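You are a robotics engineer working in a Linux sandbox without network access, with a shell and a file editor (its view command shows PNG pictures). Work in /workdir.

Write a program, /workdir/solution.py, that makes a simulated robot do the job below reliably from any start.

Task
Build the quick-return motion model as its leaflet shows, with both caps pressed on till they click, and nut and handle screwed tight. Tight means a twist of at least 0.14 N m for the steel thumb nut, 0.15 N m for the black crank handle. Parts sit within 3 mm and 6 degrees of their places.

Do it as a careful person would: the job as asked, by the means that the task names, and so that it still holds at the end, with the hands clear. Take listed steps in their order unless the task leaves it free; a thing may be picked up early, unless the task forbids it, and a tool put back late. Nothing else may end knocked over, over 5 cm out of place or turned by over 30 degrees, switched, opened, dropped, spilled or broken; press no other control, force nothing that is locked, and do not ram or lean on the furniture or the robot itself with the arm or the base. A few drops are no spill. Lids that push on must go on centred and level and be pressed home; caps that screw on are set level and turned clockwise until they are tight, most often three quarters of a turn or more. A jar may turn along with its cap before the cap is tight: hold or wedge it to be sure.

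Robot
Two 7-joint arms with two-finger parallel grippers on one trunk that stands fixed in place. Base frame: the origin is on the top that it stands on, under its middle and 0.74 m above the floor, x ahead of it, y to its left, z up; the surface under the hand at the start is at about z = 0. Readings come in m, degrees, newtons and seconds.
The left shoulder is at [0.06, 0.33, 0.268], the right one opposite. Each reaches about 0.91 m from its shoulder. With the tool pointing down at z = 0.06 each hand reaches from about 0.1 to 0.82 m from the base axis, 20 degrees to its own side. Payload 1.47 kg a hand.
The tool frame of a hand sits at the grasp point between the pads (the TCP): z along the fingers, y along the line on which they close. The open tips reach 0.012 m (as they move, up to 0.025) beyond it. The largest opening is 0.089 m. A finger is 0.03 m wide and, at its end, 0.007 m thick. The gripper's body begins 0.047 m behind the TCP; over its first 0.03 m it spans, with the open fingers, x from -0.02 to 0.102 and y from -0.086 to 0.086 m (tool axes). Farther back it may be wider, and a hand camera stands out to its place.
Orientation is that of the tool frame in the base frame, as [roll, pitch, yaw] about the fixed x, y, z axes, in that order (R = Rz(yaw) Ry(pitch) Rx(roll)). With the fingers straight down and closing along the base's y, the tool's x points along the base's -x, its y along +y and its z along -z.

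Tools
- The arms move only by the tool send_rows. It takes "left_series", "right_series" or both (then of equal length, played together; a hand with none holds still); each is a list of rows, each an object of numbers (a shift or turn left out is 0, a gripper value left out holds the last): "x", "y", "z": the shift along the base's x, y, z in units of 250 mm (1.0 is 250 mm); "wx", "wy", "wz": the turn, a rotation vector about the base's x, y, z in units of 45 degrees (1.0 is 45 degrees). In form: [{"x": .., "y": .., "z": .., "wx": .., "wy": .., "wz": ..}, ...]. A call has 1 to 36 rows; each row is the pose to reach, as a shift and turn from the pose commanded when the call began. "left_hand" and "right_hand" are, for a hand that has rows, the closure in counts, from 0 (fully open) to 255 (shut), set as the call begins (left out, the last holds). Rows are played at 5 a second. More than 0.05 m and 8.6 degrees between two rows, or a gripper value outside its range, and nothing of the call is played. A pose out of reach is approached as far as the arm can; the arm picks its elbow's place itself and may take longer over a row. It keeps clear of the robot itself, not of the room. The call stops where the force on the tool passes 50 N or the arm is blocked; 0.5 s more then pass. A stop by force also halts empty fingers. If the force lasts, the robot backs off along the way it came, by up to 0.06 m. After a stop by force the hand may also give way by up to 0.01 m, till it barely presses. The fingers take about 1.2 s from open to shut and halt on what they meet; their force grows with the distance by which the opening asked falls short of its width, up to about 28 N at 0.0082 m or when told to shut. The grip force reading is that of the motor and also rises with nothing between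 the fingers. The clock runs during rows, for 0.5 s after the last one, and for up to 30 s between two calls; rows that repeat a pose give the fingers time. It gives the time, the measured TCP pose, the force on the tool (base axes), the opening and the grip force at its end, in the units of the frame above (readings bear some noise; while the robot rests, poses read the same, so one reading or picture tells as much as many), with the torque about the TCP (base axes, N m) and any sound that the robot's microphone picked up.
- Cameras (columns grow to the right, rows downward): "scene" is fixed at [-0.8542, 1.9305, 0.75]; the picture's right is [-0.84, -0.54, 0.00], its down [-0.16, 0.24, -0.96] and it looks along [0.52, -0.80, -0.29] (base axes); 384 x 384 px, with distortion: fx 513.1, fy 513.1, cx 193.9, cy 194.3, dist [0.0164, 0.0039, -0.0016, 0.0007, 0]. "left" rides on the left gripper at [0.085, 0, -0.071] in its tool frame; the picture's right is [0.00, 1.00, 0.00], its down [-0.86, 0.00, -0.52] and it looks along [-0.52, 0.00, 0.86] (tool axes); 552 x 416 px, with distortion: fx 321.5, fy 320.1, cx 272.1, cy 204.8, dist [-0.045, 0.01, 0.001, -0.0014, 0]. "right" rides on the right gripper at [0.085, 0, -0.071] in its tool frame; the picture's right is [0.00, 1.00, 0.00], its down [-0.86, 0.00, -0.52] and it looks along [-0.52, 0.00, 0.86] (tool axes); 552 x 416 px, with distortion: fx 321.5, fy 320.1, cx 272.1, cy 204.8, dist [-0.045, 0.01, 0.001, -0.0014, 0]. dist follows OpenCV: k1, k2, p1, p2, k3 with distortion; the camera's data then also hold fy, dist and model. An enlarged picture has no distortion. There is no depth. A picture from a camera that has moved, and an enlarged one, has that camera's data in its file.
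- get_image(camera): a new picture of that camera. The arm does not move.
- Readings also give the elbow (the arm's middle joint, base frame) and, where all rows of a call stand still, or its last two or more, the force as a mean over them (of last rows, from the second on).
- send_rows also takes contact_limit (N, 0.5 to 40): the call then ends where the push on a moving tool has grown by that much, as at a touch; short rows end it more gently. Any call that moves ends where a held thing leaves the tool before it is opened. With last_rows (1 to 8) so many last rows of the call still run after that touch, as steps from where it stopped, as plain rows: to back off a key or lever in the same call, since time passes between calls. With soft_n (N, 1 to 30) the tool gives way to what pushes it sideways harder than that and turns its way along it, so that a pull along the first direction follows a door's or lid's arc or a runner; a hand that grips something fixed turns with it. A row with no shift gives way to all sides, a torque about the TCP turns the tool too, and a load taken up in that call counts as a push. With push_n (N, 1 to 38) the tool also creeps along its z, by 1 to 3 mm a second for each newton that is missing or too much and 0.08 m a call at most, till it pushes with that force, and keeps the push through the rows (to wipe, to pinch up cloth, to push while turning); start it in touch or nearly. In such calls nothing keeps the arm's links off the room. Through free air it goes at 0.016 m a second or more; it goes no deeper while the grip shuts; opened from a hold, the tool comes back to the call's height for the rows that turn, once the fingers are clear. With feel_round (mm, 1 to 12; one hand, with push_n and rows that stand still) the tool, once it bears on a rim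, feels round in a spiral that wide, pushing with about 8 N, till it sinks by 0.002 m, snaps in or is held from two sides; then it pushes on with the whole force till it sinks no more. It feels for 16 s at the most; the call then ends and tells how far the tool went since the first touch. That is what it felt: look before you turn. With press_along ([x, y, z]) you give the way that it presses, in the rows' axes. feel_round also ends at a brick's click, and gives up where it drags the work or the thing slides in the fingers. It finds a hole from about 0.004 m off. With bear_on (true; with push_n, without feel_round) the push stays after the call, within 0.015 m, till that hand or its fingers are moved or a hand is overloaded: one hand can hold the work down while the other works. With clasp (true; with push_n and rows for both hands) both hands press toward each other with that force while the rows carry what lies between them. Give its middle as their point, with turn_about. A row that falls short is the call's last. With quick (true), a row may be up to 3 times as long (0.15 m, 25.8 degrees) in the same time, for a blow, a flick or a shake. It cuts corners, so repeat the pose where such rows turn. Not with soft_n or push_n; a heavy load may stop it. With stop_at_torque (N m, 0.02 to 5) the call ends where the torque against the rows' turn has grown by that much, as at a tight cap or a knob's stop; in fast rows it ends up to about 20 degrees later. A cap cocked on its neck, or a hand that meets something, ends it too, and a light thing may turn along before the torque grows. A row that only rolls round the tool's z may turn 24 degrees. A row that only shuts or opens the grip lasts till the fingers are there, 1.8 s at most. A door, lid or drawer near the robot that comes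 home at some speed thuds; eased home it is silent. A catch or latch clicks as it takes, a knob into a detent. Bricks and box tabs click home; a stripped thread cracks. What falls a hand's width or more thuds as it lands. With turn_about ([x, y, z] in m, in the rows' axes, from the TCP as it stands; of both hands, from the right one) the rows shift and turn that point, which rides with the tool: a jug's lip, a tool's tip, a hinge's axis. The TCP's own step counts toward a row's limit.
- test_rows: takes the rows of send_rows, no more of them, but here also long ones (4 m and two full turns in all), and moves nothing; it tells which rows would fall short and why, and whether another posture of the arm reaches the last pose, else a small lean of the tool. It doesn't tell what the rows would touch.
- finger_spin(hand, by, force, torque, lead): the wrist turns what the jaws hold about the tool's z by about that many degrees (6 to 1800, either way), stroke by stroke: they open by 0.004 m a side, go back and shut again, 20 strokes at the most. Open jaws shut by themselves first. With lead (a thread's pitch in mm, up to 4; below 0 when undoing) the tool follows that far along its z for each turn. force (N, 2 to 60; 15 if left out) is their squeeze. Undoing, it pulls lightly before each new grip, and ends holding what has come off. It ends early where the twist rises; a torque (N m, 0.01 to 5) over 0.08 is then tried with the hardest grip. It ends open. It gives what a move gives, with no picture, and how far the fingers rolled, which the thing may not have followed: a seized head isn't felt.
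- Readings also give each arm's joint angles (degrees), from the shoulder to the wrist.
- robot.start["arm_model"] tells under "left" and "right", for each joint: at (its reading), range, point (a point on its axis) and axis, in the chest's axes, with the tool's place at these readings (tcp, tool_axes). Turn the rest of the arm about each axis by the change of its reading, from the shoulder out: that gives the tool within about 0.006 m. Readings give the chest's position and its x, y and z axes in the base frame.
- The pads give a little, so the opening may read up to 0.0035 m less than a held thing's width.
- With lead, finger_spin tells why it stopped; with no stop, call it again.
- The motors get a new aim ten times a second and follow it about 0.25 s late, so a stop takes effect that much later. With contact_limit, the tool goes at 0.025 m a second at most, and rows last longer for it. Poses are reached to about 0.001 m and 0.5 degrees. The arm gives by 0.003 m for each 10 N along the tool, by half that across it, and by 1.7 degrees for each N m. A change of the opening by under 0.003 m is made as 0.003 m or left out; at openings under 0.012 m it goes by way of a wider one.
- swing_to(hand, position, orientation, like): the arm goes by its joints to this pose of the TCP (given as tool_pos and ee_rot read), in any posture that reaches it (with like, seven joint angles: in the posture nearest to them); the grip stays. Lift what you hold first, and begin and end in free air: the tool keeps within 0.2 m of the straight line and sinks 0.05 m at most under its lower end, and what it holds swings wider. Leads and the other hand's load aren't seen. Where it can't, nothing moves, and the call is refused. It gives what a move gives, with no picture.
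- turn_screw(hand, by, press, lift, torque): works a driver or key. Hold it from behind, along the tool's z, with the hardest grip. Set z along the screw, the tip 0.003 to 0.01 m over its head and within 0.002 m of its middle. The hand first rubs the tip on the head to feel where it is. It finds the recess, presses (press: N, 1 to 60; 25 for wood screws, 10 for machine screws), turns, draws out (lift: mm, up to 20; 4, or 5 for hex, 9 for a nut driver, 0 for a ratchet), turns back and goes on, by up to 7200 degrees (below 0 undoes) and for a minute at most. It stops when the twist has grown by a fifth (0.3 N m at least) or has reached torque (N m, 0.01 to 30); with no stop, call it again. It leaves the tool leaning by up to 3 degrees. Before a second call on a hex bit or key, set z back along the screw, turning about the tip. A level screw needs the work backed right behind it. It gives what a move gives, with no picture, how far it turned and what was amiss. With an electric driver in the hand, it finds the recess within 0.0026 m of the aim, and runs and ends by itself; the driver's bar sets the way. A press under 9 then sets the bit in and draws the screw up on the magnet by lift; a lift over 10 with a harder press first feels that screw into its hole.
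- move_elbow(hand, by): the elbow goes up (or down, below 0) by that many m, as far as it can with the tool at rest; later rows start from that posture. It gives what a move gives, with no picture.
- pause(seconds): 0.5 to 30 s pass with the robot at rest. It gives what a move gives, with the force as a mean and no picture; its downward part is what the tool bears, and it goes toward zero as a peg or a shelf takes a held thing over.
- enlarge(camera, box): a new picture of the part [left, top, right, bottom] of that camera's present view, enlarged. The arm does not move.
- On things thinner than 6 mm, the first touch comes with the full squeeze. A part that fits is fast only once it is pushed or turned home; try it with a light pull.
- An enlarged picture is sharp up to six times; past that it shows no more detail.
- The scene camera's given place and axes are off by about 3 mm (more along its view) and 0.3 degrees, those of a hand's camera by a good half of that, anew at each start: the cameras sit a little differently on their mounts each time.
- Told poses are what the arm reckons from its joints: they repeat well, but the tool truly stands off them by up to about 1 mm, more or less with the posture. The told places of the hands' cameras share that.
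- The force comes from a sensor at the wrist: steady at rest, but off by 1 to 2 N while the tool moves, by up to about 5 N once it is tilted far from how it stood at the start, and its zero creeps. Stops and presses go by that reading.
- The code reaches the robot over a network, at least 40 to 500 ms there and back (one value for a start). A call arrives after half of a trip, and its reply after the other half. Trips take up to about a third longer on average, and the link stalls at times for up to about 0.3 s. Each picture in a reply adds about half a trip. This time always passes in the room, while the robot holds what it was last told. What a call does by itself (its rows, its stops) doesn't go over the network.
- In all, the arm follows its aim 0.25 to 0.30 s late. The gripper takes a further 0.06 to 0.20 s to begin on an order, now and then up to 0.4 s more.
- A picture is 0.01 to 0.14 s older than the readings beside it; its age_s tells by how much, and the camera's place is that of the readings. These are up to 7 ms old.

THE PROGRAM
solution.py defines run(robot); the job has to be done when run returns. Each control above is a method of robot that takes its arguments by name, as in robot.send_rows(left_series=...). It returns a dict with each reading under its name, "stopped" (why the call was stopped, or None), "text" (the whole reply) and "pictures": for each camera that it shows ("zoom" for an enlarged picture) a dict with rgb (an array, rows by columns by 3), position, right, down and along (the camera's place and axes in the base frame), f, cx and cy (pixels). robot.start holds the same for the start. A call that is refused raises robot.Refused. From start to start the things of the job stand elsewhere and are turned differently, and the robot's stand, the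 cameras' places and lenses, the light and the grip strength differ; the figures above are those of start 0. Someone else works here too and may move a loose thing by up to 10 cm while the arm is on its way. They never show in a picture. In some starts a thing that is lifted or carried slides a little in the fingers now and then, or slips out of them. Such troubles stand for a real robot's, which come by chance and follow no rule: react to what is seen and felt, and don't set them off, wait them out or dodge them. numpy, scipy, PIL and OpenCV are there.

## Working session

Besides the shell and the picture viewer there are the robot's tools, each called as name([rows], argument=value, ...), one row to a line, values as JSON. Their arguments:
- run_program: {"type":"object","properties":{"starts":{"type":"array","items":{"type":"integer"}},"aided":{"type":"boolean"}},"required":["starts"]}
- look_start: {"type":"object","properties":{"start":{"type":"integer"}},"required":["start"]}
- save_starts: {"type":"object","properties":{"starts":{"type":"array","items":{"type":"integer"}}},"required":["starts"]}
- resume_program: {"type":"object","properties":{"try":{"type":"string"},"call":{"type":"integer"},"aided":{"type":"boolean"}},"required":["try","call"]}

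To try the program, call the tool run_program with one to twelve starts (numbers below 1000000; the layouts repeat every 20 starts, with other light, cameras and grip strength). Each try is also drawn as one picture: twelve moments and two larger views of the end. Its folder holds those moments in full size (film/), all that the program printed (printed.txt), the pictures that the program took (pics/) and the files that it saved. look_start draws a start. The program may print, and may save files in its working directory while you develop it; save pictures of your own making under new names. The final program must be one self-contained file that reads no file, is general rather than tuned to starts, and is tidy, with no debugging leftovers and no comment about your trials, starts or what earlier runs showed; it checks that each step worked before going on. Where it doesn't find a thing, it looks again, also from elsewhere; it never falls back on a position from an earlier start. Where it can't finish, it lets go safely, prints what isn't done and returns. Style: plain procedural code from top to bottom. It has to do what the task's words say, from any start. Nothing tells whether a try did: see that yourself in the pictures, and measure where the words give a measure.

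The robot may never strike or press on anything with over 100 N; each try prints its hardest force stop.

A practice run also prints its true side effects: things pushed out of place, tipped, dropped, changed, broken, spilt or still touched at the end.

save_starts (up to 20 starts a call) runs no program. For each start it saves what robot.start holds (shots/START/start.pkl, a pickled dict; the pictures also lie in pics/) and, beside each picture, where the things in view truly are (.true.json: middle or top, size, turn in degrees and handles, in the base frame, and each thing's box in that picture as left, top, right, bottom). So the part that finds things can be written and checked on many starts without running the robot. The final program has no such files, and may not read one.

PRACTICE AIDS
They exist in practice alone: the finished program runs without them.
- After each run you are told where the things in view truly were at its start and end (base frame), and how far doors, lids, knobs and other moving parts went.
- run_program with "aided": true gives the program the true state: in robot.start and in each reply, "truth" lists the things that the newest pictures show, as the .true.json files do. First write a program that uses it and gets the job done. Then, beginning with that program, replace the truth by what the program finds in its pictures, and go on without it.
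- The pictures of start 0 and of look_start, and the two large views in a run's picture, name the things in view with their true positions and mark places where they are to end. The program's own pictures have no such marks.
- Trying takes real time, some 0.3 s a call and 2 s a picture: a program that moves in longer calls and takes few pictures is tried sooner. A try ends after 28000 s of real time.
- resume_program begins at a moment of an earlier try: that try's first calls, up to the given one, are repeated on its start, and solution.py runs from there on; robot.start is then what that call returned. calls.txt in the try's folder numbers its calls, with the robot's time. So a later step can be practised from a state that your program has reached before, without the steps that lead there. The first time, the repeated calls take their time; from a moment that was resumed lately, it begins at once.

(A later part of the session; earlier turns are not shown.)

```bash
cd /workdir && cat src/60_grasp* src/65_handle*; cat dev/lib.py dev/t_log.py
```

```text
# ---------------------------------------------------------------- choosing grasps

HOVER, RELEASE, SPARE = 45.0, 6.0, 20.0
BACK = pose((0, 0, -HOVER))
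OPENINGS = ((18, 3.0, 0.0), (11, 1.5, 0.5), (7, 0.3, 1.3))


def tilt_of(frame):
    """How far a thing leans from upright."""
    return angle_between(frame[:3, 2], Z)


def lean_of(tool):
    """How far the tool leans from pointing down."""
    return 180 - tilt_of(tool)


def grasps_of(kind):
    """Ways to hold such a thing: the tool's poses in its frame, the widths between the pads and the costs."""
    if kind.grasps is None:
        sideways = (0,) if kind in (NUT, HANDLE) else (0, -5, 5, -9, 9)
        offsets = np.array(list(itertools.product(sideways, [0], (-2.5, -1, 0.5, 1.5, 2.5, 3.5, 4.5, 6, 8, 11, 14))))
        frames, widths, costs = [], [], []
        for face, side, pitch in itertools.product(kind.grips, (0, 180), range(0, 360, 15)):
            axes = pointing_down(side, pitch)
            spots = (face.spots @ axes)[None] + offsets[:, None] * (1, 1, -1)
            cover = (ramp(np.abs(spots[..., 0]), 15.7, 13.7) * ramp(spots[..., 2], -0.7, -2.7)).mean(1)
            for offset, share in zip(offsets[cover > 0.25], cover[cover > 0.25]):
                frames.append(face.frame @ pose(axes @ (-offset[0], 0, offset[2] - finger_tip(face.width)), axes))
                widths.append(face.width)
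                costs.append(face.cost + 2 * (1 - share) + abs(offset[0]) / 15 + abs(offset[2] - 7) / 30)
        kind.grasps = np.array(frames), np.array(widths), np.array(costs)
    return kind.grasps


def bearing_pose(cell, angle, height):
    """The pose of a hand whose shut fingers stand so high over the slotted arm, beside its pivot."""
    arm = next(thing for thing in cell.things if thing.kind is ARM)
    return pose(place(arm.pose, (24, 0, 8 + finger_tip(0) + height)), pointing_down(heading(arm.pose[:3, 0]) + angle))


def bearing_postures(cell, hand):
    """The joint angles with which the hand can bear on the slotted arm, by the angle that it makes with the arm."""
    postures = {angle: reach(cell, hand, bearing_pose(cell, angle, 0), 0, stops=[(bearing_pose(cell, angle, HOVER), OPEN)])
                for angle in range(0, 360, 45)}
    return {angle: joints for angle, joints in postures.items() if joints is not None}


def steadying(hand, joints, helper, postures):
    """The angle of the helper's bearing posture that leaves most room for the hand's posture, or None."""
    gaps = {angle: arms_gap(hand, joints, helper, bearing) for angle, bearing in postures.items()}
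    return max((angle for angle in gaps if gaps[angle] > APART + 12), default=None,
               key=lambda angle: min(gaps[angle], 90) - abs(postures[angle][6]) / 10)


def reach_checker(cell):
    """A test of whether a hand can work at a pose, which doesn't try poses close to one that it has turned down."""
    refused, bearings = set(), functools.cache(lambda helper: bearing_postures(cell, helper))

    def can_reach(hand, tool, width, seat=None):
        grain, helper = 25 if np.linalg.norm(tool[:2, 3]) > 200 else 4, other_hand(cell, hand)
        key = (hand.name, seat is None, *np.round(tool[:3, 3] / grain), *np.round(tool[:3, :2].ravel() * 8))
        if key not in refused:
            stops = [(shifted(tool, HOVER * Z), width), (tool @ BACK, OPEN if seat is None else width)]
            joints = reach(cell, hand, tool, width, 7, 0 if seat is None else SPARE, stops)
            if joints is None or (seat is not None and seat.hold_down and not helper.bearing
                                  and steadying(hand, joints, helper, bearings(helper)) is None):
                refused.add(key)
        return key not in refused

    return can_reach


def wrist_cost(hand, tool):
    """How awkward the tool's direction is for the arm."""
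    outward = unit((tool[:3, 3] - hand.points[0]) * (1, 1, 0))
    far = np.linalg.norm(place(tool, (0, 0, -247)) - hand.points[0])
    return angle_between(tool[:3, 0] * (1, 1, 0), outward) / 250 + lean_of(tool) / 40 + max(far - 480, 0) / 300


def seating(hand, kind, in_hand, width, seat, around, can_reach):
    """The best way to bring a part that is held like this to its seat, or None.

    It tells how the part is turned (alike) and how far above the seat the fingers have to let go (short).
    """
    tools = [seat.pose @ alike @ inverse(in_hand) for alike in kind.alike]
    best = None
    for cost, number in sorted((wrist_cost(hand, tool), i) for i, tool in enumerate(tools) if lean_of(tool) < seat.lean):
        if best is not None and best.cost < cost + 0.2:
            break
        short = bisect.bisect(range(seat.short + 1), False,
                              key=lambda rise: hand_gap(around, shifted(tools[number], rise * Z), width + RELEASE, 0.3) > 0.7)
        if short <= seat.short and (best is None or cost + 0.2 * short < best.cost) and \
                can_reach(hand, tools[number], width + RELEASE, seat):
            best = Record(cost=cost + 0.2 * short, alike=kind.alike[number], short=short)
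    return best


def clutter_map(cell, things):
    """A tree of the points, seen from above, that are taken by the things, the leaflet and the robot's feet."""
    feet = [arc(hand.points[0], 110, 0, 360, 60) for hand in cell.hands] + [arc((0, 0), 100, 0, 360, 60)]
    leaflet = place(cell.leaflet, np.linspace(-1, 1, 80)[:, None] * cell.leaflet_reach * Y)
    return cKDTree(np.vstack([surroundings(things).points[:, :2], leaflet[:, :2], *feet]))


def free_spot(cell, thing):
    """The point near the motion board that has the most room for the thing, away from where it was put in vain."""
    others = [other for other in standing(cell) if other is not thing]
    points = np.array(list(itertools.product(range(230, 461, 10), cell.middle + np.arange(-430, 431, 10), [0])), float)
    points[:, 2] = floor_under(others, points)
    room = clutter_map(cell, others).query(points[:, :2])[0] - (thing.kind.model.radius - 15)
    merit = np.minimum(room, 60) - np.abs(points[:, 1] - cell.middle) / 25 - np.abs(points[:, 0] - 370) / 15
    merit -= sum(40 * (np.linalg.norm(points - spot, axis=1) < 150) for spot in cell.spots[:-1])
    spans = np.array([np.linalg.norm((points - hand.points[0])[:, :2], axis=1) for hand in cell.hands])
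    return points[np.argmax(merit - 1000 * ((points[:, 2] > TRAY_TOP) | (spans.max(0) > 720) | (spans.min(0) < 250)))]


def laying(hand, kind, in_hand, width, tilt, spot, around, can_reach):
    """The best way to put a part that is held like this down on the spot so that it comes to rest at the tilt."""
    outward, ways = unit((spot - hand.points[0]) * (1, 1, 0)), []
    for lean in range(-45, 66, 5):
        axes = pointing_down(0, lean) @ in_hand[:3, :3]
        off = abs(angle_between(axes[:, 2], Z) - tilt)
        if off < 26:
            tool = pose(-pointing_down(0, lean) @ place(in_hand, kind.model.centre), pointing_down(0, lean))
            part = place(tool @ in_hand, kind.cloud)[:, 2].min()
            fingers = place(tool, box_corners(hand_boxes(round(width))))[..., 2].min() + 1.6 * abs(np.sin(np.radians(2 * lean)))
            fall = max(0.0, part - fingers + 1)
            for yaw in heading(outward) + np.arange(-150, 151, 30) if fall < 6 else ():
                turned = pose(spot + Z * (fall - part), turn(Z, yaw)) @ tool
                awkward = angle_between((turned @ in_hand)[:3, 2], -outward) / 120 if tilt else 0
                ways.append(Record(cost=off / 20 + fall / 3 + awkward + wrist_cost(hand, turned), tool=turned))
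    return next((way for way in sorted(ways, key=lambda way: way.cost)[:25]
                 if hand_gap(around, shifted(way.tool, 4 * Z), width + 12, 2) > 1.5 and can_reach(hand, way.tool, width + 12)),
                None)


def offering(hand, kind, in_hand, width, can_reach):
    """The best way to hold a part out by one end, upright, for the other hand to take; or None."""
    if place(in_hand, kind.model.centre)[0] > -30:
        return None
    tools = [pose((x, 0, 200), turn(Z, yaw)) @ alike @ inverse(in_hand)
             for x in (380, 340) for yaw in (0, 20, -20, 40, -40) for alike in kind.alike]
    ways = [Record(cost=angle_between(tool[:3, 2], unit(tool[:3, 3] - hand.points[0]) - hand.outward * Y) / 60, tool=tool)
            for tool in tools]
    return next((way for way in sorted(ways, key=lambda way: way.cost)[:12] if can_reach(hand, way.tool, width)), None)


def opening_for(thing, frame, width, around, tier):
    """Whether the hand can come in and close on the thing with the opening and the margin of the tier."""
    extra, margin, _ = OPENINGS[tier]
    own, tool = place(inverse(frame), thing.kind.cloud), thing.pose @ frame
    return (hand_gap(around, tool, width) > 1.2
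            and all(hand_gap(around, tool @ pose((0, 0, -back)), width + extra, margin) > 1.2 for back in (0, 15, 35))
            and box_gaps(hand_boxes(round(width + 2)), own).min() > 0.2)


def choose_grasp(cell, thing, usable, purpose, can_reach):
    """The cheapest grasp among the usable ones; purpose(hand, in_hand, width) gives what comes of it, or None."""
    frames, widths, costs = grasps_of(thing.kind)
    tools = thing.pose @ frames
    numbers = np.flatnonzero(usable & (tools[:, 2, 2] < -0.35) & (np.abs(tools[:, 2, 1]) < 0.72))
    around = surroundings([other for other in standing(cell) if other is not thing], middle_of(thing))
    options = sorted((costs[i] + wrist_cost(hand, tools[i]), i, side) for i in numbers
                     for side, hand in enumerate(cell.hands)
                     if hand.load is None and not hand.bearing and np.linalg.norm(tools[i, :3, 3] - hand.points[0]) < 820)
    best, least, sequels = None, 0.0, {}
    for cost, i, side in options:
        if best is not None and cost + least > best.cost - 0.1:
            break
        hand, in_hand = cell.hands[side], inverse(frames[i])
        key = (side, *np.round(in_hand[:3, 0 if thing.kind.spins else 2:].ravel(), 2))
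        if sequels.get(key, True) is None or not opening_for(thing, frames[i], widths[i], around, len(OPENINGS) - 1):
            continue
        extra, _, penalty = next(OPENINGS[tier] for tier in range(len(OPENINGS))
                                 if opening_for(thing, frames[i], widths[i], around, tier))
        if (best is None or cost + penalty + least < best.cost) and can_reach(hand, tools[i], widths[i] + extra):
            sequel = sequels[key] = sequels.get(key) or purpose(hand, in_hand, widths[i])
            if sequel is not None and (best is None or cost + penalty + sequel.cost < best.cost):
                least = 0.5 * sequel.cost
                best = Record(cost=cost + penalty + sequel.cost, hand=hand, frame=frames[i], width=widths[i],
                              opening=widths[i] + extra)
    return best


def next_rest(kind, frame):
    """The tilt at which to put a part down that can't go to its seat as it lies."""
    tilt = min(tilt_of(frame), 180 - tilt_of(frame)) if kind.flips else tilt_of(frame)
    return 90 if tilt > 125 or (kind is PIN and tilt > 45) else 0


def plan_pick(cell, thing, seat):
    """A grasp that lets the part go to its seat, or else be put down in a better way, or be handed over."""
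    kind, can_reach = thing.kind, reach_checker(cell)
    others = [other for other in standing(cell) if other is not thing]
    frames, spot, tilt = grasps_of(kind)[0], free_spot(cell, thing), next_rest(kind, thing.pose)
    pitch = np.degrees(np.arccos(np.clip(np.abs(frames[:, 2, 2]) if kind.flips else -frames[:, 2, 2], -1, 1)))
    by_faces = np.abs(frames[:, 2, 1]) > 0.5
    at_seat, at_spot = surroundings(others, seat.pose[:3, 3]), surroundings(others, spot)
    for usable, purpose in (
            (pitch < seat.lean, lambda hand, *held: seating(hand, kind, *held, seat, at_seat, can_reach)),
            (~by_faces & (np.abs(pitch - tilt) < 91), lambda hand, *held: laying(hand, kind, *held, tilt, spot, at_spot, can_reach)),
            (by_faces, lambda hand, *held: offering(hand, kind, *held, can_reach))):
        plan = choose_grasp(cell, thing, usable, purpose, can_reach)
        if plan is not None:
            return plan
    return None


# ---------------------------------------------------------------- picking up and putting down

SHOVE = 26.0


def adjust(cell, hand, goal):
    """A small, exact move by the joints."""
    joints = posture(hand, goal, near=hand.joints, slack=1)
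    return joints is not None and follow(cell, hand, [(goal, joints)])


def advance(cell, hand, goal, way, slow, force):
    """Goes along the way till level with the goal, the last slow mm gently, or till the force is met.

    It tells how much is left.
    """
    def left():
        return (goal[:3, 3] - hand.tool[:3, 3]) @ way

    if left() < slow + 3 or not move(cell, hand, shifted(hand.tool, (left() - slow) * way), 4, contact_limit=force)["stopped"]:
        move(cell, hand, shifted(hand.tool, left() * way), 1, contact_limit=force)
    return left()


def press(cell, hand, force, rows, **options):
    """Pushes straight down with the force for so many rows."""
    return move(cell, hand, hand.tool, rest=rows - 1, push_n=force, press_along=[0, 0, -1], **options)


def bear_down(cell, hand, force):
    """Pushes down with the finger tips and keeps the push, giving way sideways so as to drag nothing along."""
    press(cell, hand, force, 7, soft_n=1.5, bear_on=True)


def let_go(cell, hand, width):
    release(hand)
    set_fingers(cell, hand, width)


def withdraw(cell, hand, distance=HOVER):
    move(cell, hand, hand.tool @ pose((0, 0, -distance)), 12)


def lift_off(cell, hand):
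    """Raises the empty hand clear of what it has touched, and opens it."""
    if hand.bearing:
        adjust(cell, hand, shifted(hand.tool, 1.5 * Z))  # a move by the joints takes the push off without dragging
    hand.bearing = False
    move(cell, hand, shifted(hand.tool, 25 * Z), 5)
    move(cell, hand, hand.tool @ BACK, 15, width=OPEN, rest=2)


def clear_after_slip(cell, thing):
    """Frees the hands after the part has slipped out; it counts as lying where it was last held."""
    if not over_model(standing(cell), middle_of(thing)[None])[0] or middle_of(thing)[2] > 80:
        thing.pose = shifted(thing.pose, -Z * height_over_floor(standing(cell), thing.kind, thing.pose))
    for hand in cell.hands:
        if hand.tool[2, 3] < 110:
            lift_off(cell, hand)
        elif hand.width < OPEN - 5:
            set_fingers(cell, hand, OPEN)


def measure_load(cell, hand):
    """Measures from a picture how the part sits between the fingers.

    One picture tells little about distance, so a part that isn't where it was gripped is taken to have slid down.
    """
    model, width = hand.load.kind.model, round(hand.width)
    points = place(hand.in_hand, hand.load.kind.cloud[::10])
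    view = photograph(cell, hand, place(hand.tool, points[np.abs(points[:, 0]) < 80]), 8, 4.5)
    view.camera, view.covers = hand.mount, [(finger_model(width), FINGER_FRAME)]
< truncated lines 284-428 >
...for k in free:
            q=dict(p); q[k]+=0.05; m2=make(q); d,i=cKDTree(key(m2)).query(key(m))
            dd=m2.edge[i]-m.edge; dd-=m2.tangent[i]*(dd*m2.tangent[i]).sum(1,keepdims=True); dd/=0.05
            dd[np.linalg.norm(dd,axis=1)>2.2]=0; D.append(dd)
        D=np.array(D).reshape(len(free),len(m.edge),3); n=len(free); N=n+6*len(obs); H=np.zeros((N,N)); g=np.zeros(N); blocks=[]
        for j,(vs,T,T0) in enumerate(obs):
            c=place(T,m.centre); s=n+6*j; cols=np.r_[:n,s:s+6]
            for v in vs:
                idx,out=edges_in_view(m,T,v,most=3000)
                if len(idx)<5: continue
                r=match_edges(m,T,v,idx,reach)
                blocks.append((cols,np.c_[np.einsum('kmi,mi->mk',D[:,idx]@T[:3,:3].T,r.direction),r.direction,np.cross(r.points-c,r.direction)],r.miss,r.clear*np.minimum(r.length,1)))
            H[s:s+6,s:s+6]+=K; g[s:s+6]+=K@np.r_[place(T0,m.centre)-c,Rotation.from_matrix(T0[:3,:3]@T[:3,:3].T).as_rotvec()]
        for i,k in enumerate(free): H[i,i]+=sig; g[i]+=sig*(p0[k]-p[k])
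        st=np.zeros(N)
        for so in (.6,.35,.25):
            A=H.copy(); b=g.copy()
            for cols,J,ms,ws in blocks:
                w=ws/(1+((ms-J@st[cols])/(so*reach))**2)**2; A[np.ix_(cols,cols)]+=J.T*w@J; b[cols]+=J.T*w@ms
            st=np.linalg.solve(A,b)
        for i,k in enumerate(free): p[k]+=st[i]
        for j,o in enumerate(obs):
            s=st[n+6*j:][:6]; o[1]=shifted(turned_about(o[1],place(o[1],m.centre),Rotation.from_rotvec(s[3:]).as_matrix()),s[:3])
    print(' '.join(f'{k}={p[k]:.2f}' for k in free))
    return make(p)
def survey_of(s):
    d=pickle.load(open(f'/workdir/data/survey{s}.pkl','rb')); M=pickle.load(open('/workdir/data/mounts.pkl','rb')); st=start_of(0)
    cell=Record(hands=[new_hand(n,st) for n in ('left','right')]); take_readings(cell,st); vs=[]
    for h in cell.hands: h.tool=pose((0,0,-5000))
    for v in d['views']:
        h=cell.hands[v['hand']=='right']; rgb=v['rgb'].astype(np.float32); h.tool=v['tool']; h.mount=M[s,h.name]
        w=make_view(rgb,camera_of(h,h.tool),v['focal'],v['centre'],cv2.erode((rgb.sum(2)>3).astype(np.uint8),np.ones((13,13)),borderValue=0))
        h.width=OPEN; w.distance=420; blank_out_robot(cell,h,w); h.tool=pose((0,0,-5000)); w.hand=h.name; w.y=v['y']; vs.append(w)
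    return vs,d['truth']
NAMES={'motion board':BOARD,'parts board':TRAY,'blue crank wheel':WHEEL,'orange timing pin':PIN,'yellow slotted arm':ARM,'brass slide block':BLOCK,'guide rail':RAIL,'green ram':RAM,'black link':LINK,'curved red arrow':CURVED_ARROW,'double red arrow':DOUBLE_ARROW,'white push cap':CAP,'steel thumb nut':NUT,'black crank handle':HANDLE}
def balanced(s):
    vs,ts=survey_of(s)
    for h in ('left','right'):
        px=np.vstack([v.rgb[::8,::8][v.free[::8,::8]>0] for v in vs if v.hand==h][:1])+5; w=px[:,0]/px[:,2]
        k=(w>np.percentile(w,45))&(w<np.percentile(w,90)); g=np.median(px[k]/px[k][:,1:2],0)/(1.02,1,0.97)
        for v in vs:
            if v.hand==h: v.rgb/=g.astype(np.float32)
    return vs,ts
def tilt(T): return angle_between(T[:3,2],Z)
KINDS={k.name:k for k in list(NAMES.values())+[REST,HOLDER]}
def kept(f):
    d=pickle.load(open(glob.glob(f)[0],'rb')); vs=[]
    for v in d['views']:
        w=make_view((cv2.imdecode(v['jpg'],1)/0.7).astype(np.float16),v['camera'],v['focal'],v['centre'],cv2.imdecode(v['free'],0)); w.distance=v['distance']; vs.append(w)
    d['views']=vs
    if 'state' in d:
        cell=new_cell(Record(start=start_of(0))); cell.things=[Record(kind=KINDS[n],pose=p,placed=q) for n,p,q in d['state']]; cell.board=[t for t in cell.things if t.kind is BOARD][0]; d['cell']=cell
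    return Record(**d)

# ---- dev only
import pickle,time,sys,os,traceback
np.set_printoptions(precision=1,suppress=True,linewidth=200)
DEV=Record(n=0,calls=0,truth={},cell=None,t=0.0,pics=0,stop=None,depth=0,only=None,at=None)
TN={'motion board':BOARD,'parts board':TRAY,'blue crank wheel':WHEEL,'orange timing pin':PIN,'yellow slotted arm':ARM,'brass slide block':BLOCK,'guide rail':RAIL,'green ram':RAM,'black link':LINK,'curved red arrow':CURVED_ARROW,'double red arrow':DOUBLE_ARROW,'white push cap':CAP,'steel thumb nut':NUT,'black crank handle':HANDLE}
KINDS={k.name:k for k in list(TN.values())+[REST,HOLDER]}
LOG=open('log.txt','w',buffering=1)
def say(*a): print('%4d %4.0f'%(DEV.calls,DEV.t),*a,file=LOG)
class Spy:
    def __init__(s,r): s.r=r; s.start=r.start; s.Refused=r.Refused
    def __getattr__(s,n):
        f=getattr(s.r,n)
        def g(**k):
            try: r=f(**k)
            except s.Refused as e: say('   REFUSED',n,str(e)[:200]); raise
            DEV.calls+=1; DEV.t=r.get('time',DEV.t); DEV.last=r
            if 'truth' in r:
                ts=r['truth']; DEV.truth=ts['things'] if isinstance(ts,dict) else ts
            extra={x:r[x] for x in r if x.split('_')[0] not in ('left','right','chest') and 'joints allow' not in x and x not in ('time','text','pictures','truth','stopped','chest position','chest axes','head pan, tilt')}
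            if 'hardest press of base, trunk or arm so far' in extra and getattr(DEV,'hp',0)==(extra['hardest press of base, trunk or arm so far'],extra.get('stops so far')): extra.pop('hardest press of base, trunk or arm so far'); extra.pop('stops so far',0)
            else: DEV.hp=(extra.get('hardest press of base, trunk or arm so far'),extra.get('stops so far'))
            if (r.get('stopped') or extra or n=='finger_spin' or 'push_n' in k) and n!='enlarge':
                h=k.get('hand') or ('left' if 'left_series' in k else 'right')
                say('   .',n,{x:v for x,v in k.items() if 'series' not in x and x not in ('like','position','orientation','press_along','soft_n','bear_on')},'|',(r.get('stopped') or '').replace('the force on the tool changed by as much as was asked','TOUCH').split('; the commanded')[0].replace('stopped in ','')[:160],{x:str(v)[:200] for x,v in extra.items() if not x.startswith('stopped')},'at',np.array(r[h+'_tool_pos'])*1000,'F',r[h+'_contact_force'],'M',r[h+'_moment'],'w %.1f'%(r[h+'_gripper_width']*1000),'rot',r[h+'_ee_rot'],r[h+'_joint angles'] if any('leant' in x for x in r) else '')
                if n=='finger_spin': say('     ',[l for l in r['text'].split('\n') if not l.startswith(('left_','right_','chest','time','head'))])
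            return r
        return g
def true_err(kind,frame):
    p=place(frame,kind.model.centre); tr=[t for t in DEV.truth if TN.get(t['name']) is kind]
    if not tr: return 'tilt %.0f'%tilt_of(frame)
    t=min(tr,key=lambda t:np.linalg.norm(np.array(t['centre'])*1000-p))
    return 'err %s tilt %.0f/%s'%(p-np.array(t['centre'])*1000,tilt_of(frame),t.get('tilt'))
def snap(name,views,items,others=()):
    ims=[]
    for v in views:
        k=min(1.5,620/v.rgb.shape[1]); im=cv2.resize(np.clip(v.rgb[:,:,::-1].astype(np.float32)*(0.75+0.25*v.free[...,None]),0,255).astype(np.uint8),None,fx=k,fy=k,interpolation=cv2.INTER_AREA)
        for m,T in items:
            i,o=edges_in_view(m,T,v,others,3000); px=(project(v,place(T,m.edge[i]))[0]+.5)*k-.5
            for p,q in zip(px,o): cv2.circle(im,(int(p[0]*16),int(p[1]*16)),11,(0,0,255) if q else (0,255,0),-1,cv2.LINE_AA,4)
        ims.append(im)
    if ims:
        H=max(i.shape[0] for i in ims); cv2.imwrite('s%04d_%s.jpg'%(DEV.calls,name.replace(' ','_')),np.hstack([cv2.copyMakeBorder(i,0,H-i.shape[0],0,4,0) for i in ims]))
def keep(name,views,**k):
    pickle.dump(dict(views=[dict(jpg=cv2.imencode('.png',np.clip(v.rgb.astype(np.float32)*0.7,0,255).astype(np.uint8))[1],camera=v.camera,focal=v.focal,centre=v.centre,free=cv2.imencode('.png',v.free)[1],distance=v.distance) for v in views],truth=DEV.truth,**k),open('k%04d_%s.pkl'%(DEV.calls,name.replace(' ','_')),'wb'))
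def state_of(cell): return [(t.kind.name,None if t.pose is None else t.pose.copy(),t.placed) for t in cell.things]
def wrap(name):
    def deco(w):
        f=globals()[name]; globals()[name]=lambda *a,**k:w(f,*a,**k)
    return deco
@wrap('photograph')
def _(f,*a):
    v=f(*a); DEV.views=getattr(DEV,'views',[])[-1:]+[v]; return v
@wrap('support')
def _(f,*a):
    DEV.fit=f(*a); return DEV.fit
@wrap('take_stock')
def _(f,cell):
    t=time.process_time(); r=f(cell); say('stock',r,'cpu %.0f'%(time.process_time()-t),'board',cell.board.pose[:3,3],'%.1f'%heading(cell.board.pose[:3,0]),'leaf',cell.leaflet[:2,3],[h.mount[:3,3]-LENS for h in cell.hands])
    return r
@wrap('find_leaflet')
def _(f,views,*a):
    keep('survey',views); return f(views,*a)
@wrap('inspect')
def _(f,cell,thing):
    t=time.process_time(); st=state_of(cell); r=f(cell,thing); fit=support(thing.kind.model,thing.pose,DEV.views)
    say(' inspect',thing.kind.name,r,middle_of(thing),'s%.2f'%fit.score,true_err(thing.kind,thing.pose),'cpu %.1f'%(time.process_time()-t))
    snap('insp_'+thing.kind.name,DEV.views,[(thing.kind.model,thing.pose)]); keep('insp_'+thing.kind.name,DEV.views,state=st,index=cell.things.index(thing),pose=thing.pose); return r
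@wrap('plan_pick')
def _(f,cell,thing,seat):
    t=time.process_time(); p=f(cell,thing,seat)
    say(' plan',None if p is None else '%s cost %.2f open +%d pitch %.0f lean %.0f yaw %.0f at %s'%(p.hand.name,p.cost,p.opening-p.width,lean_of(p.frame),lean_of(thing.pose@p.frame),heading((thing.pose@p.frame)[:3,0]),place(p.frame,(0,0,finger_tip(p.width)))),'cpu %.1f'%(time.process_time()-t)); return p
@wrap('grip')
def _(f,cell,thing,plan):
    r=f(cell,thing,plan); say(' grip',r,'w %.1f/%.1f'%(plan.hand.width,plan.width)); return r
@wrap('measure_load')
def _(f,cell,hand):
    old=getattr(hand,'in_hand',None); t=time.process_time(); r=f(cell,hand)
    if True:
        k=hand.load.kind; v=DEV.views[-1]
        say('  load e%.2f'%support(k.model,hand.in_hand,[v]).edges,'d',(place(hand.in_hand,k.model.centre)-place(old,k.model.centre)).round(2).tolist(),Rotation.from_matrix(hand.in_hand[:3,:3]@old[:3,:3].T).as_rotvec(degrees=True),true_err(k,hand.tool@hand.in_hand),'cpu %.1f'%(time.process_time()-t))
        snap('load_'+k.name,[v],[(k.model,hand.in_hand)]); keep('load_'+k.name,[v],kind=k.name,old=old,pose=hand.in_hand,width=hand.width,tool=hand.tool)
    else: say('  LOST')
    return r
@wrap('refit_assembly')
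def _(f,cell,bases,views):
    old={t:t.pose for t in [cell.board]+bases}; t0=time.process_time(); st=state_of(cell); r=f(cell,bases,views); pl=[(t.kind.model,t.pose) for t in cell.things if t.placed]
    say('  seat',r,*['%s e%.2f d%s'%(t.kind.name[-5:],support(t.kind.model,t.pose,views,[o for o in pl if o[1] is not t.pose]).edges,middle_of(t)-place(old[t],t.kind.model.centre)) for t in old],'cpu %.1f'%(time.process_time()-t0))
    snap('seat',views,[(t.kind.model,t.pose) for t in old],pl); keep('seat',views,state=st,bases=[cell.things.index(b) for b in bases]); return r
@wrap('advance')
def _(f,cell,hand,*a):
    r=f(cell,hand,*a); say('  advance left %.1f'%r,'F',hand.force,'off',(hand.tool[:2,3]-a[0][:2,3]).round(2).tolist()); return r
@wrap('travel')
def _(f,cell,hand,goal,*a):
    n=len(hand.shunned); r=f(cell,hand,goal,*a)
    if not r and len(hand.shunned)>n: say('  TRAVEL FAILED',hand.name,hand.tool[:3,3],'->',goal[:3,3],'lean %.0f yaw %.0f'%(lean_of(goal),heading(goal[:3,0])))
    return r
@wrap('check_seated')
def _(f,cell,hand,thing,seat):
    r=f(cell,hand,thing,seat); say(' seated',r,'e%.2f'%DEV.fit.edges,'d',middle_of(thing)-place(seat.pose,thing.kind.model.centre),'truth vs seat',true_err(thing.kind,seat.pose))
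    snap('seated_'+thing.kind.name,DEV.views,[(thing.kind.model,thing.pose)]); keep('seated_'+thing.kind.name,DEV.views,state=state_of(cell),index=cell.things.index(thing),seat=seat.pose); return r
@wrap('put_down')
def _(f,cell,hand):
    r=f(cell,hand); say(' put_down',r,hand.tool[:3,3],'lean %.0f'%lean_of(hand.tool)); return r
@wrap('slide_on')
def _(f,cell,hand,seat,tool):
    r=f(cell,hand,seat,tool); say('  slide_on',r,'short',seat.short,'height %.1f'%(hand.tool[2,3]-tool[2,3]-seat.short),'goal z %.1f'%tool[2,3],true_err(hand.load.kind,seat.pose)); return r
def checkpoint(cell,name):
    pickle.dump(dict(things=state_of(cell),cell={k:v for k,v in vars(cell).items() if k not in ('robot','hands','things','board','latest')},hands=[{k:v for k,v in vars(h).items() if k!='load'} for h in cell.hands],calls=DEV.calls),open(name,'wb'))
def restore(cell,name):
    d=pickle.load(open(name,'rb')); vars(cell).update(d['cell']); DEV.calls=DEV.at or d['calls']
    cell.things=[Record(kind=KINDS[n],pose=p,placed=q) for n,p,q in d['things']]; cell.board=[t for t in cell.things if t.kind is BOARD][0]
    for h,v in zip(cell.hands,d['hands']): vars(h).update(v)
@wrap('fit_part')
def _(f,cell,kind,number):
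    if len(placed(cell,kind))>number: return True
    if DEV.only is not None and kind not in DEV.only: return DEV.stop is None
    checkpoint(cell,'c%04d.pkl'%DEV.calls); say('STEP',kind.name,number); r=f(cell,kind,number)
    if not r: say('FAILED',kind.name)
    return r and kind is not DEV.stop
if os.path.exists('/workdir/dev/conf.py'): exec(open('/workdir/dev/conf.py').read())
@wrap('run')
def _(f,robot):
    robot=Spy(robot); t=time.time()
    if getattr(DEV,'resume',None):
        st=robot.start; robot.start=dict(pickle.load(open('/workdir/shots/0/start.pkl','rb')),**{k:v for k,v in st.items() if k!='pictures'})
        globals()['take_stock']=lambda cell:(restore(cell,DEV.resume),take_readings(cell,st),True)[-1]
    try: f(robot)
    except Exception: say(traceback.format_exc()); print('CRASH')
    say('END real %.0f cpu %.0f rss %d'%(time.time()-t,time.process_time(),__import__('resource').getrusage(0).ru_maxrss/1000))
@wrap('adjust')
def _(f,cell,hand,goal):
    r=f(cell,hand,goal); say('  adjust',r,'res',(hand.tool[:3,3]-goal[:3,3]).round(2).tolist(),'%.2f'%turn_size(hand.tool[:3,:3]@goal[:3,:3].T)); return r
@wrap('press_on')
def _(f,cell,hand,seat):
    r=f(cell,hand,seat); say('  press_on',r,'height %.1f'%(hand.tool[2,3]-finger_tip(0)-seat.pose[2,3]-13)); return r
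@wrap('steady_arm')
def _(f,cell,hand,seat):
    r=f(cell,hand,seat); hand=other_hand(cell,hand); say('  steady',r,hand.name,'height %.1f'%(hand.tool[2,3]-finger_tip(0)-placed(cell,ARM)[0].pose[2,3]-8),hand.force); return r
@wrap('true_pose')
def _(f,cell,thing,frame,views):
    r=f(cell,thing,frame,views); say('  true_pose e%.2f'%r[1],'d',place(r[0],thing.kind.model.centre)-place(frame,thing.kind.model.centre),Rotation.from_matrix(r[0][:3,:3]@frame[:3,:3].T).as_rotvec(degrees=True),true_err(thing.kind,r[0]),'arm',[t.get('tilt') for t in DEV.truth if 'slotted' in t['name']]); return r
@wrap('screw_on')
def _(f,cell,hand,*a):
    z=hand.tool[2,3]; r=f(cell,hand,*a); say('  screw_on',r,'sank %.1f'%(z-hand.tool[2,3])); return r
for nm in ('clear_after_slip','hand_over','shove','find_board_again','locate','set_in'):
    @wrap(nm)
    def _(f,*a,nm=nm):
        r=f(*a)
        if nm not in ('locate','set_in') or not r: say(' '+nm.upper(),r)
        return r
```

```bash
cd /workdir && sed -n 62,200p src/65_handle.py; cat src/45_travel.py
```

```text
        elif hand.width < OPEN - 5:
            set_fingers(cell, hand, OPEN)


def measure_load(cell, hand):
    """Measures from a picture how the part sits between the fingers.

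    One picture tells little about distance, so a part that isn't where it was gripped is taken to have slid down.
    """
    model, width = hand.load.kind.model, round(hand.width)
    points = place(hand.in_hand, hand.load.kind.cloud[::10])
    view = photograph(cell, hand, place(hand.tool, points[np.abs(points[:, 0]) < 80]), 8, 4.5)
    view.camera, view.covers = hand.mount, [(finger_model(width), FINGER_FRAME)]
    for box in hand_boxes(width)[2:8]:
        blank_out(view, box_corners(box), 1)
    down = unit(-hand.tool[2, :3] * (1, 0, 1))

    def fit_from(guess, reaches, shifts, turns):
        prior = belief(hand.gripped, shifts, turns, np.c_[np.cross(Y, down), Y, down])
        frame = refine(model, guess, [view], reaches, prior=prior)
        return support(model, frame, [view]).edges, frame

    merit, best = fit_from(hand.in_hand, (1.2, 0.6, 0.35, 0.25), (0.6, 0.2, 1.2), (0.7, 1.5, 0.7))
    pads = Z * (finger_tip(width) - 5)
    for drop, pitch in itertools.product((0, 2.5, 5, 9), (-12, 0, 12) if merit < 0.45 else (0,)):
        guess = shifted(turned_about(hand.gripped, pads, turn(Y, pitch)), drop * down)
        other, frame = fit_from(guess, (2.5, 1.2, 0.6, 0.35, 0.25), (0.5 + model.radius / 30, 0.3, 5), (1.5, 8, 1.5))
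        if other > merit + 0.05:
            merit, best = other - 0.04, frame
    hand.in_hand = best


def grip(cell, thing, plan):
    """Closes the fingers on the part as planned; tells whether they hold it."""
    hand, model = plan.hand, thing.kind.model
    if not travel(cell, hand, thing.pose @ plan.frame @ BACK, thing.pose @ plan.frame, plan.opening):
        return False
    points = place(thing.pose, thing.kind.cloud[::10])
    view = look(cell, hand, points[np.linalg.norm(points - hand.tool[:3, 3], axis=1) < 110], 10, 4)
    frame = refine(model, thing.pose, [view], (2.5, 1.2, 0.6, 0.3), prior=belief(thing.pose, (2, 2, 0.4), (1, 1, 2)))
    if support(model, frame, [view]).edges < 0.25:
        return False
    thing.pose, goal = frame, frame @ plan.frame
    set_fingers(cell, hand, plan.opening)
    left = advance(cell, hand, goal, goal[:3, 2], 6, 5) if adjust(cell, hand, goal @ BACK) else HOVER
    if left < 3:
        if abs(hand.force[2]) > 2.5:
            withdraw(cell, hand, 1)
        missed = place(inverse(hand.tool), goal[:3, 3]) * (1, 0, 1)
        set_fingers(cell, hand, 0)
        if -5 < hand.width - plan.width < 2:
            hand.load, hand.grip_width, hand.squeezed = thing, plan.width, hand.width
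            hand.in_hand = hand.gripped = pose(missed) @ inverse(plan.frame)
            return True
        set_fingers(cell, hand, plan.opening)
    withdraw(cell, hand)
    set_fingers(cell, hand, OPEN)
    return False


def lift(cell, hand):
    move(cell, hand, shifted(hand.tool, 25 * Z), 3)
    move(cell, hand, shifted(hand.tool, 55 * Z), 12)
    measure_load(cell, hand)


def hand_over(cell, giver, seat):
    """Passes a part that is held by its top and bottom faces to the other hand; tells whether that hand got it."""
    thing = giver.load
    way = offering(giver, thing.kind, giver.in_hand, giver.grip_width, reach_checker(cell))
    if way is None or not travel(cell, giver, way.tool):
        return False
    release(giver)
    giver.bearing = True
    plan = plan_pick(cell, thing, seat)
    taken = plan is not None and grip(cell, thing, plan)
    giver.bearing = False
    if not taken:
        giver.load = thing
        return False
    set_fingers(cell, giver, giver.grip_width + 30)
    withdraw(cell, giver, 80)
    set_fingers(cell, giver, OPEN)
    lift(cell, plan.hand)
    return True


def shove(cell, thing):
    """Pushes a part that no grasp suits a little way along, to where it has more room; tells whether it could."""
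    others, centre = [other for other in standing(cell) if other is not thing], middle_of(thing)
    points, clutter = place(thing.pose, thing.kind.cloud[::3]), clutter_map(cell, others)
    around, floors, options = surroundings(others, centre), floor_under(others, points), []
    for angle, hand, side in itertools.product(range(0, 360, 20), cell.hands, (90, -90)):
        way, level = turn(Z, angle) @ X, floors.max() + 2.5
        local = (points - centre) @ turn(Z, angle)
        behind = local[np.abs(local[:, 1]) < 17, 0].min() - 16
        first = pose(centre * (1, 1, 0) + behind * way + (level + finger_tip(0)) * Z, pointing_down(angle + side))
        if floor_under(others, points + SHOVE * way).max() <= floors.min():
            rooms = [clutter.query((points + share * SHOVE * way)[:, :2])[0].min() for share in (0, 0.5, 1)]
            merit = min(rooms[2], 25) - 10 * (rooms[1] < rooms[0] - 1) - 5 * wrist_cost(hand, first)
            options.append((merit, hand, first, shifted(first, (SHOVE + 9) * way)))
    for _, hand, first, last in sorted(options, key=lambda option: -option[0]):
        if all(hand_gap(around, tool, 0, 1) > 1.5 and reach(cell, hand, tool, 0) is not None for tool in (first, last)) \
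                and travel(cell, hand, first @ BACK, first, 1):
            set_fingers(cell, hand, 0)
            if advance(cell, hand, first, -Z, 6, 5) < 2:
                move(cell, hand, last, 3, contact_limit=12)
                thing.pose = shifted(thing.pose, unit(last[:3, 3] - first[:3, 3]) * SHOVE)
            lift_off(cell, hand)
            return True
    return False


def put_down(cell, hand):
    """Puts the held part down on a free spot, turned toward upright as far as the hand can; tells whether it could."""
    thing, width, can_reach = hand.load, hand.grip_width, reach_checker(cell)
    spot = free_spot(cell, thing)
    around = surroundings(standing(cell), spot)
    cell.spots.append(spot)
    for tilt in (0, 90, 180)[thing.kind is PIN:]:
        for alike in thing.kind.alike[::len(thing.kind.alike) // 2] if thing.kind.flips else [np.eye(4)]:
            way = laying(hand, thing.kind, hand.in_hand @ alike, width, tilt, spot, around, can_reach)
            if way is not None and travel(cell, hand, shifted(way.tool, HOVER * Z), way.tool):
                advance(cell, hand, way.tool, -Z, 8, 4)
                let_go(cell, hand, width + 12)
                move(cell, hand, shifted(hand.tool, 8 * Z), 3)
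                withdraw(cell, hand)
                set_fingers(cell, hand, OPEN)
                return True
    return False
# ---------------------------------------------------------------- getting about

ASIDE = ((0, 110, 70), (90, 60, 110), (40, 240, 140))
PARKING = ((400, 340, 320), (350, 500, 320), (220, 620, 320), (330, 340, 440), (60, 700, 330), (470, 400, 420))


def standing(cell):
    """The things whose place is known and that no hand holds."""
    return [thing for thing in cell.things if thing.pose is not None and all(thing is not h.load for h in cell.hands)]


def surroundings(things, near=None):
    """What a hand must not touch, all or near a point: points on the things, and the boards as slabs."""
    points = np.vstack([np.zeros((0, 3))] + [place(thing.pose, thing.kind.cloud) for thing in things])
    return Record(points=points if near is None else points[np.linalg.norm(points - near, axis=1) < 190],
                  slabs=[(inverse(thing.pose), thing.kind.slab[None]) for thing in things if thing.kind.slab is not None])


def boxes_gap(around, frame, boxes):
    """How far boxes in the frame stay from the table and the surroundings; 10 stands for more."""
    corners = place(frame, box_corners(boxes).reshape(-1, 3))
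    gap = min([10.0, corners[:, 2].min()] + [box_gaps(slab, place(back, corners)).min() for back, slab in around.slabs])
    points = place(inverse(frame), around.points[around.points[:, 2] > corners[:, 2].min() - gap])
    for group in (boxes[:6], boxes[6:]):
        if gap > 0 and len(group):
            near = points[((points > group[:, 0].min(0) - gap) & (points < group[:, 1].max(0) + gap)).all(1)]
            gap = min(gap, box_gaps(group, near).min(initial=gap))
    return gap


def hand_gap(around, tool, width, margin=0.0):
    """How far the hand stays from the surroundings when it is grown sideways by the margin."""
    return boxes_gap(around, tool, hand_boxes(round(width)) + np.array([[-margin, -margin, 0], [margin, margin, 0]]))


def is_free(around, hand, tool, margin):
    """Whether the hand and what it holds keep the margin from the surroundings."""
    if hand.load is not None:
        frame, kind = tool @ hand.in_hand, hand.load.kind
        lowest = place(frame, kind.cloud[::10])[:, 2].min()
        points = place(inverse(frame), around.points[around.points[:, 2] > lowest - margin])
        if lowest < BOARD_TOP + margin or inside(kind.model.bodies, points, 2.9).any():
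            return False
    return hand_gap(around, tool, hand.width) > margin


def steps_between(first, last):
    count = 2 + int(np.abs((last - first) * (1, 1, 1, 1, 0.5, 0.5, 0.5)).max() / 3)
    return np.linspace(first, last, count + 1)[1:]


def way_is_clear(cell, hand, around, first, last):
    """Whether the arm can go by its joints from one posture to the other, past the other arm if that has to stay."""
    other, top = other_hand(cell, hand), around.points[:, 2].max(initial=60) + 20
    margin = min(4.0, room_gap(cell, hand, hand.joints, hand.width) - 1)
    for joints in steps_between(first, last):
        tool = arm_chain(hand, joints)[0]
        if room_gap(cell, hand, joints, hand.width) < margin or \
                (other.bearing and arms_gap(hand, joints, other, other.joints) < APART / 2) or \
                (hand_points(hand, tool, hand.width)[:, 2].min() < top and not is_free(around, hand, tool, 3)):
            return False
    return True


def detours(hand, tool, joints):
    """Stops above the pose and toward the arm's own side, in the same posture, as lists of (tool pose, joint angles)."""
    lowest = hand_points(hand, tool, hand.width)[:, 2].min()
    shifts = [(level - lowest) * Z for level in (110, 200, 290) if level > lowest + 10]
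    vias = [shifted(tool, shift) for shift in shifts + [(x, y * hand.outward, z) for x, y, z in ASIDE]]
    stops = [(via, posture(hand, via, near=joints)) for via in vias]
    return [[]] + [[stop] for stop in stops if stop[1] is not None]


def routes(cell, hand, goal, joints):
    """Clear ways to the goal, the most direct first, as lists of (tool pose, joint angles)."""
    around = surroundings(standing(cell))

    @functools.cache
    def is_clear(first, last):
        return way_is_clear(cell, hand, around, np.array(first), np.array(last))

    def ways():
        yield []
        leaves, comes = detours(hand, hand.tool, hand.joints), detours(hand, goal, joints)
        for i, k in sorted(itertools.product(range(len(leaves)), range(len(comes))), key=sum)[1:]:
            yield leaves[i] + comes[k]
        for (x, y, z), yaw in itertools.product(((370, 150, 260), (380, 300, 380)), (0, 70, -70)):
            station = pose((x, y * hand.outward, z), pointing_down(yaw))
            for leave, come in itertools.product(leaves[:3], comes[:3]):
                yield leave + [(station, posture(hand, station))] + come

    for vias in ways():
        postures = [hand.joints] + [angles for _, angles in vias] + [joints]
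        if all(angles is not None for angles in postures) and \
                all(is_clear(tuple(a), tuple(b)) for a, b in zip(postures, postures[1:])):
            yield vias + [(goal, joints)]


def postures_along(hand, way):
    stops = [hand.joints] + [joints for _, joints in way]
    return [joints for a, b in zip(stops, stops[1:]) for joints in steps_between(a, b)[::-2]]


def parking_poses(hand):
    return [pose((x, y * hand.outward, z), pointing_down(heading((x - 60, (y - 330) * hand.outward)))) for x, y, z in PARKING]


def make_room(cell, hand, postures):
    """Parks the other arm if it is in the way of these postures; tells whether they are free."""
    other = other_hand(cell, hand)

    def gap(other_joints):
        return min(arms_gap(hand, joints, other, other_joints) for joints in postures)

    if other.bearing or gap(other.joints) > 25:
        return True
    stops = [(goal, reach(cell, other, goal, other.width, margin=20)) for goal in parking_poses(other)]
    stops = [(min(gap(joints), 70), goal, joints) for goal, joints in stops if joints is not None]
    for room, goal, joints in sorted(stops, key=lambda stop: -stop[0]):
        for way in itertools.islice(routes(cell, other, goal, joints), 12 * (room > 25)):
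            if min(arms_gap(other, angles, hand, hand.joints) for angles in postures_along(other, way)) > \
                    min(15, arms_gap(other, other.joints, hand, hand.joints) - 3) and follow(cell, other, way):
                return True
    return False


def follow(cell, hand, way):
    """Swings the arm from stop to stop; a short leg that it won't swing is gone gently in a straight line."""
    for goal, joints in way:
        try:
            stopped = swing(cell, hand, goal, joints)["stopped"]
        except cell.robot.Refused:
            stopped = (not is_close(hand, goal) or np.abs(joints - hand.joints)[:4].max() > 40
                       or move(cell, hand, goal, 5, contact_limit=8)["stopped"])
        if stopped:
            return False
    return np.linalg.norm(hand.tool[:3, 3] - way[-1][0][:3, 3]) < 5


def travel(cell, hand, goal, final=None, width=None):
    """Takes the tool to the goal through free air; tells whether it got there. A posture that fails is shunned.

    The posture suits the final pose, if one is given, to which the tool is to go on with that width of opening.
    """
    final, stops = (goal, []) if final is None else (final, [(goal, hand.width)])
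    for _ in range(3):
        joints, began = reach(cell, hand, final, width or hand.width, stops=stops), hand.joints
        if joints is None:
            break
        for way in itertools.islice(routes(cell, hand, goal, posture(hand, goal, near=joints)), 6):
            if make_room(cell, hand, postures_along(hand, way)) and follow(cell, hand, way):
                return True
            if np.abs(hand.joints - began).max() > 1:
                break
        hand.shunned.append(joints)
    return False
```

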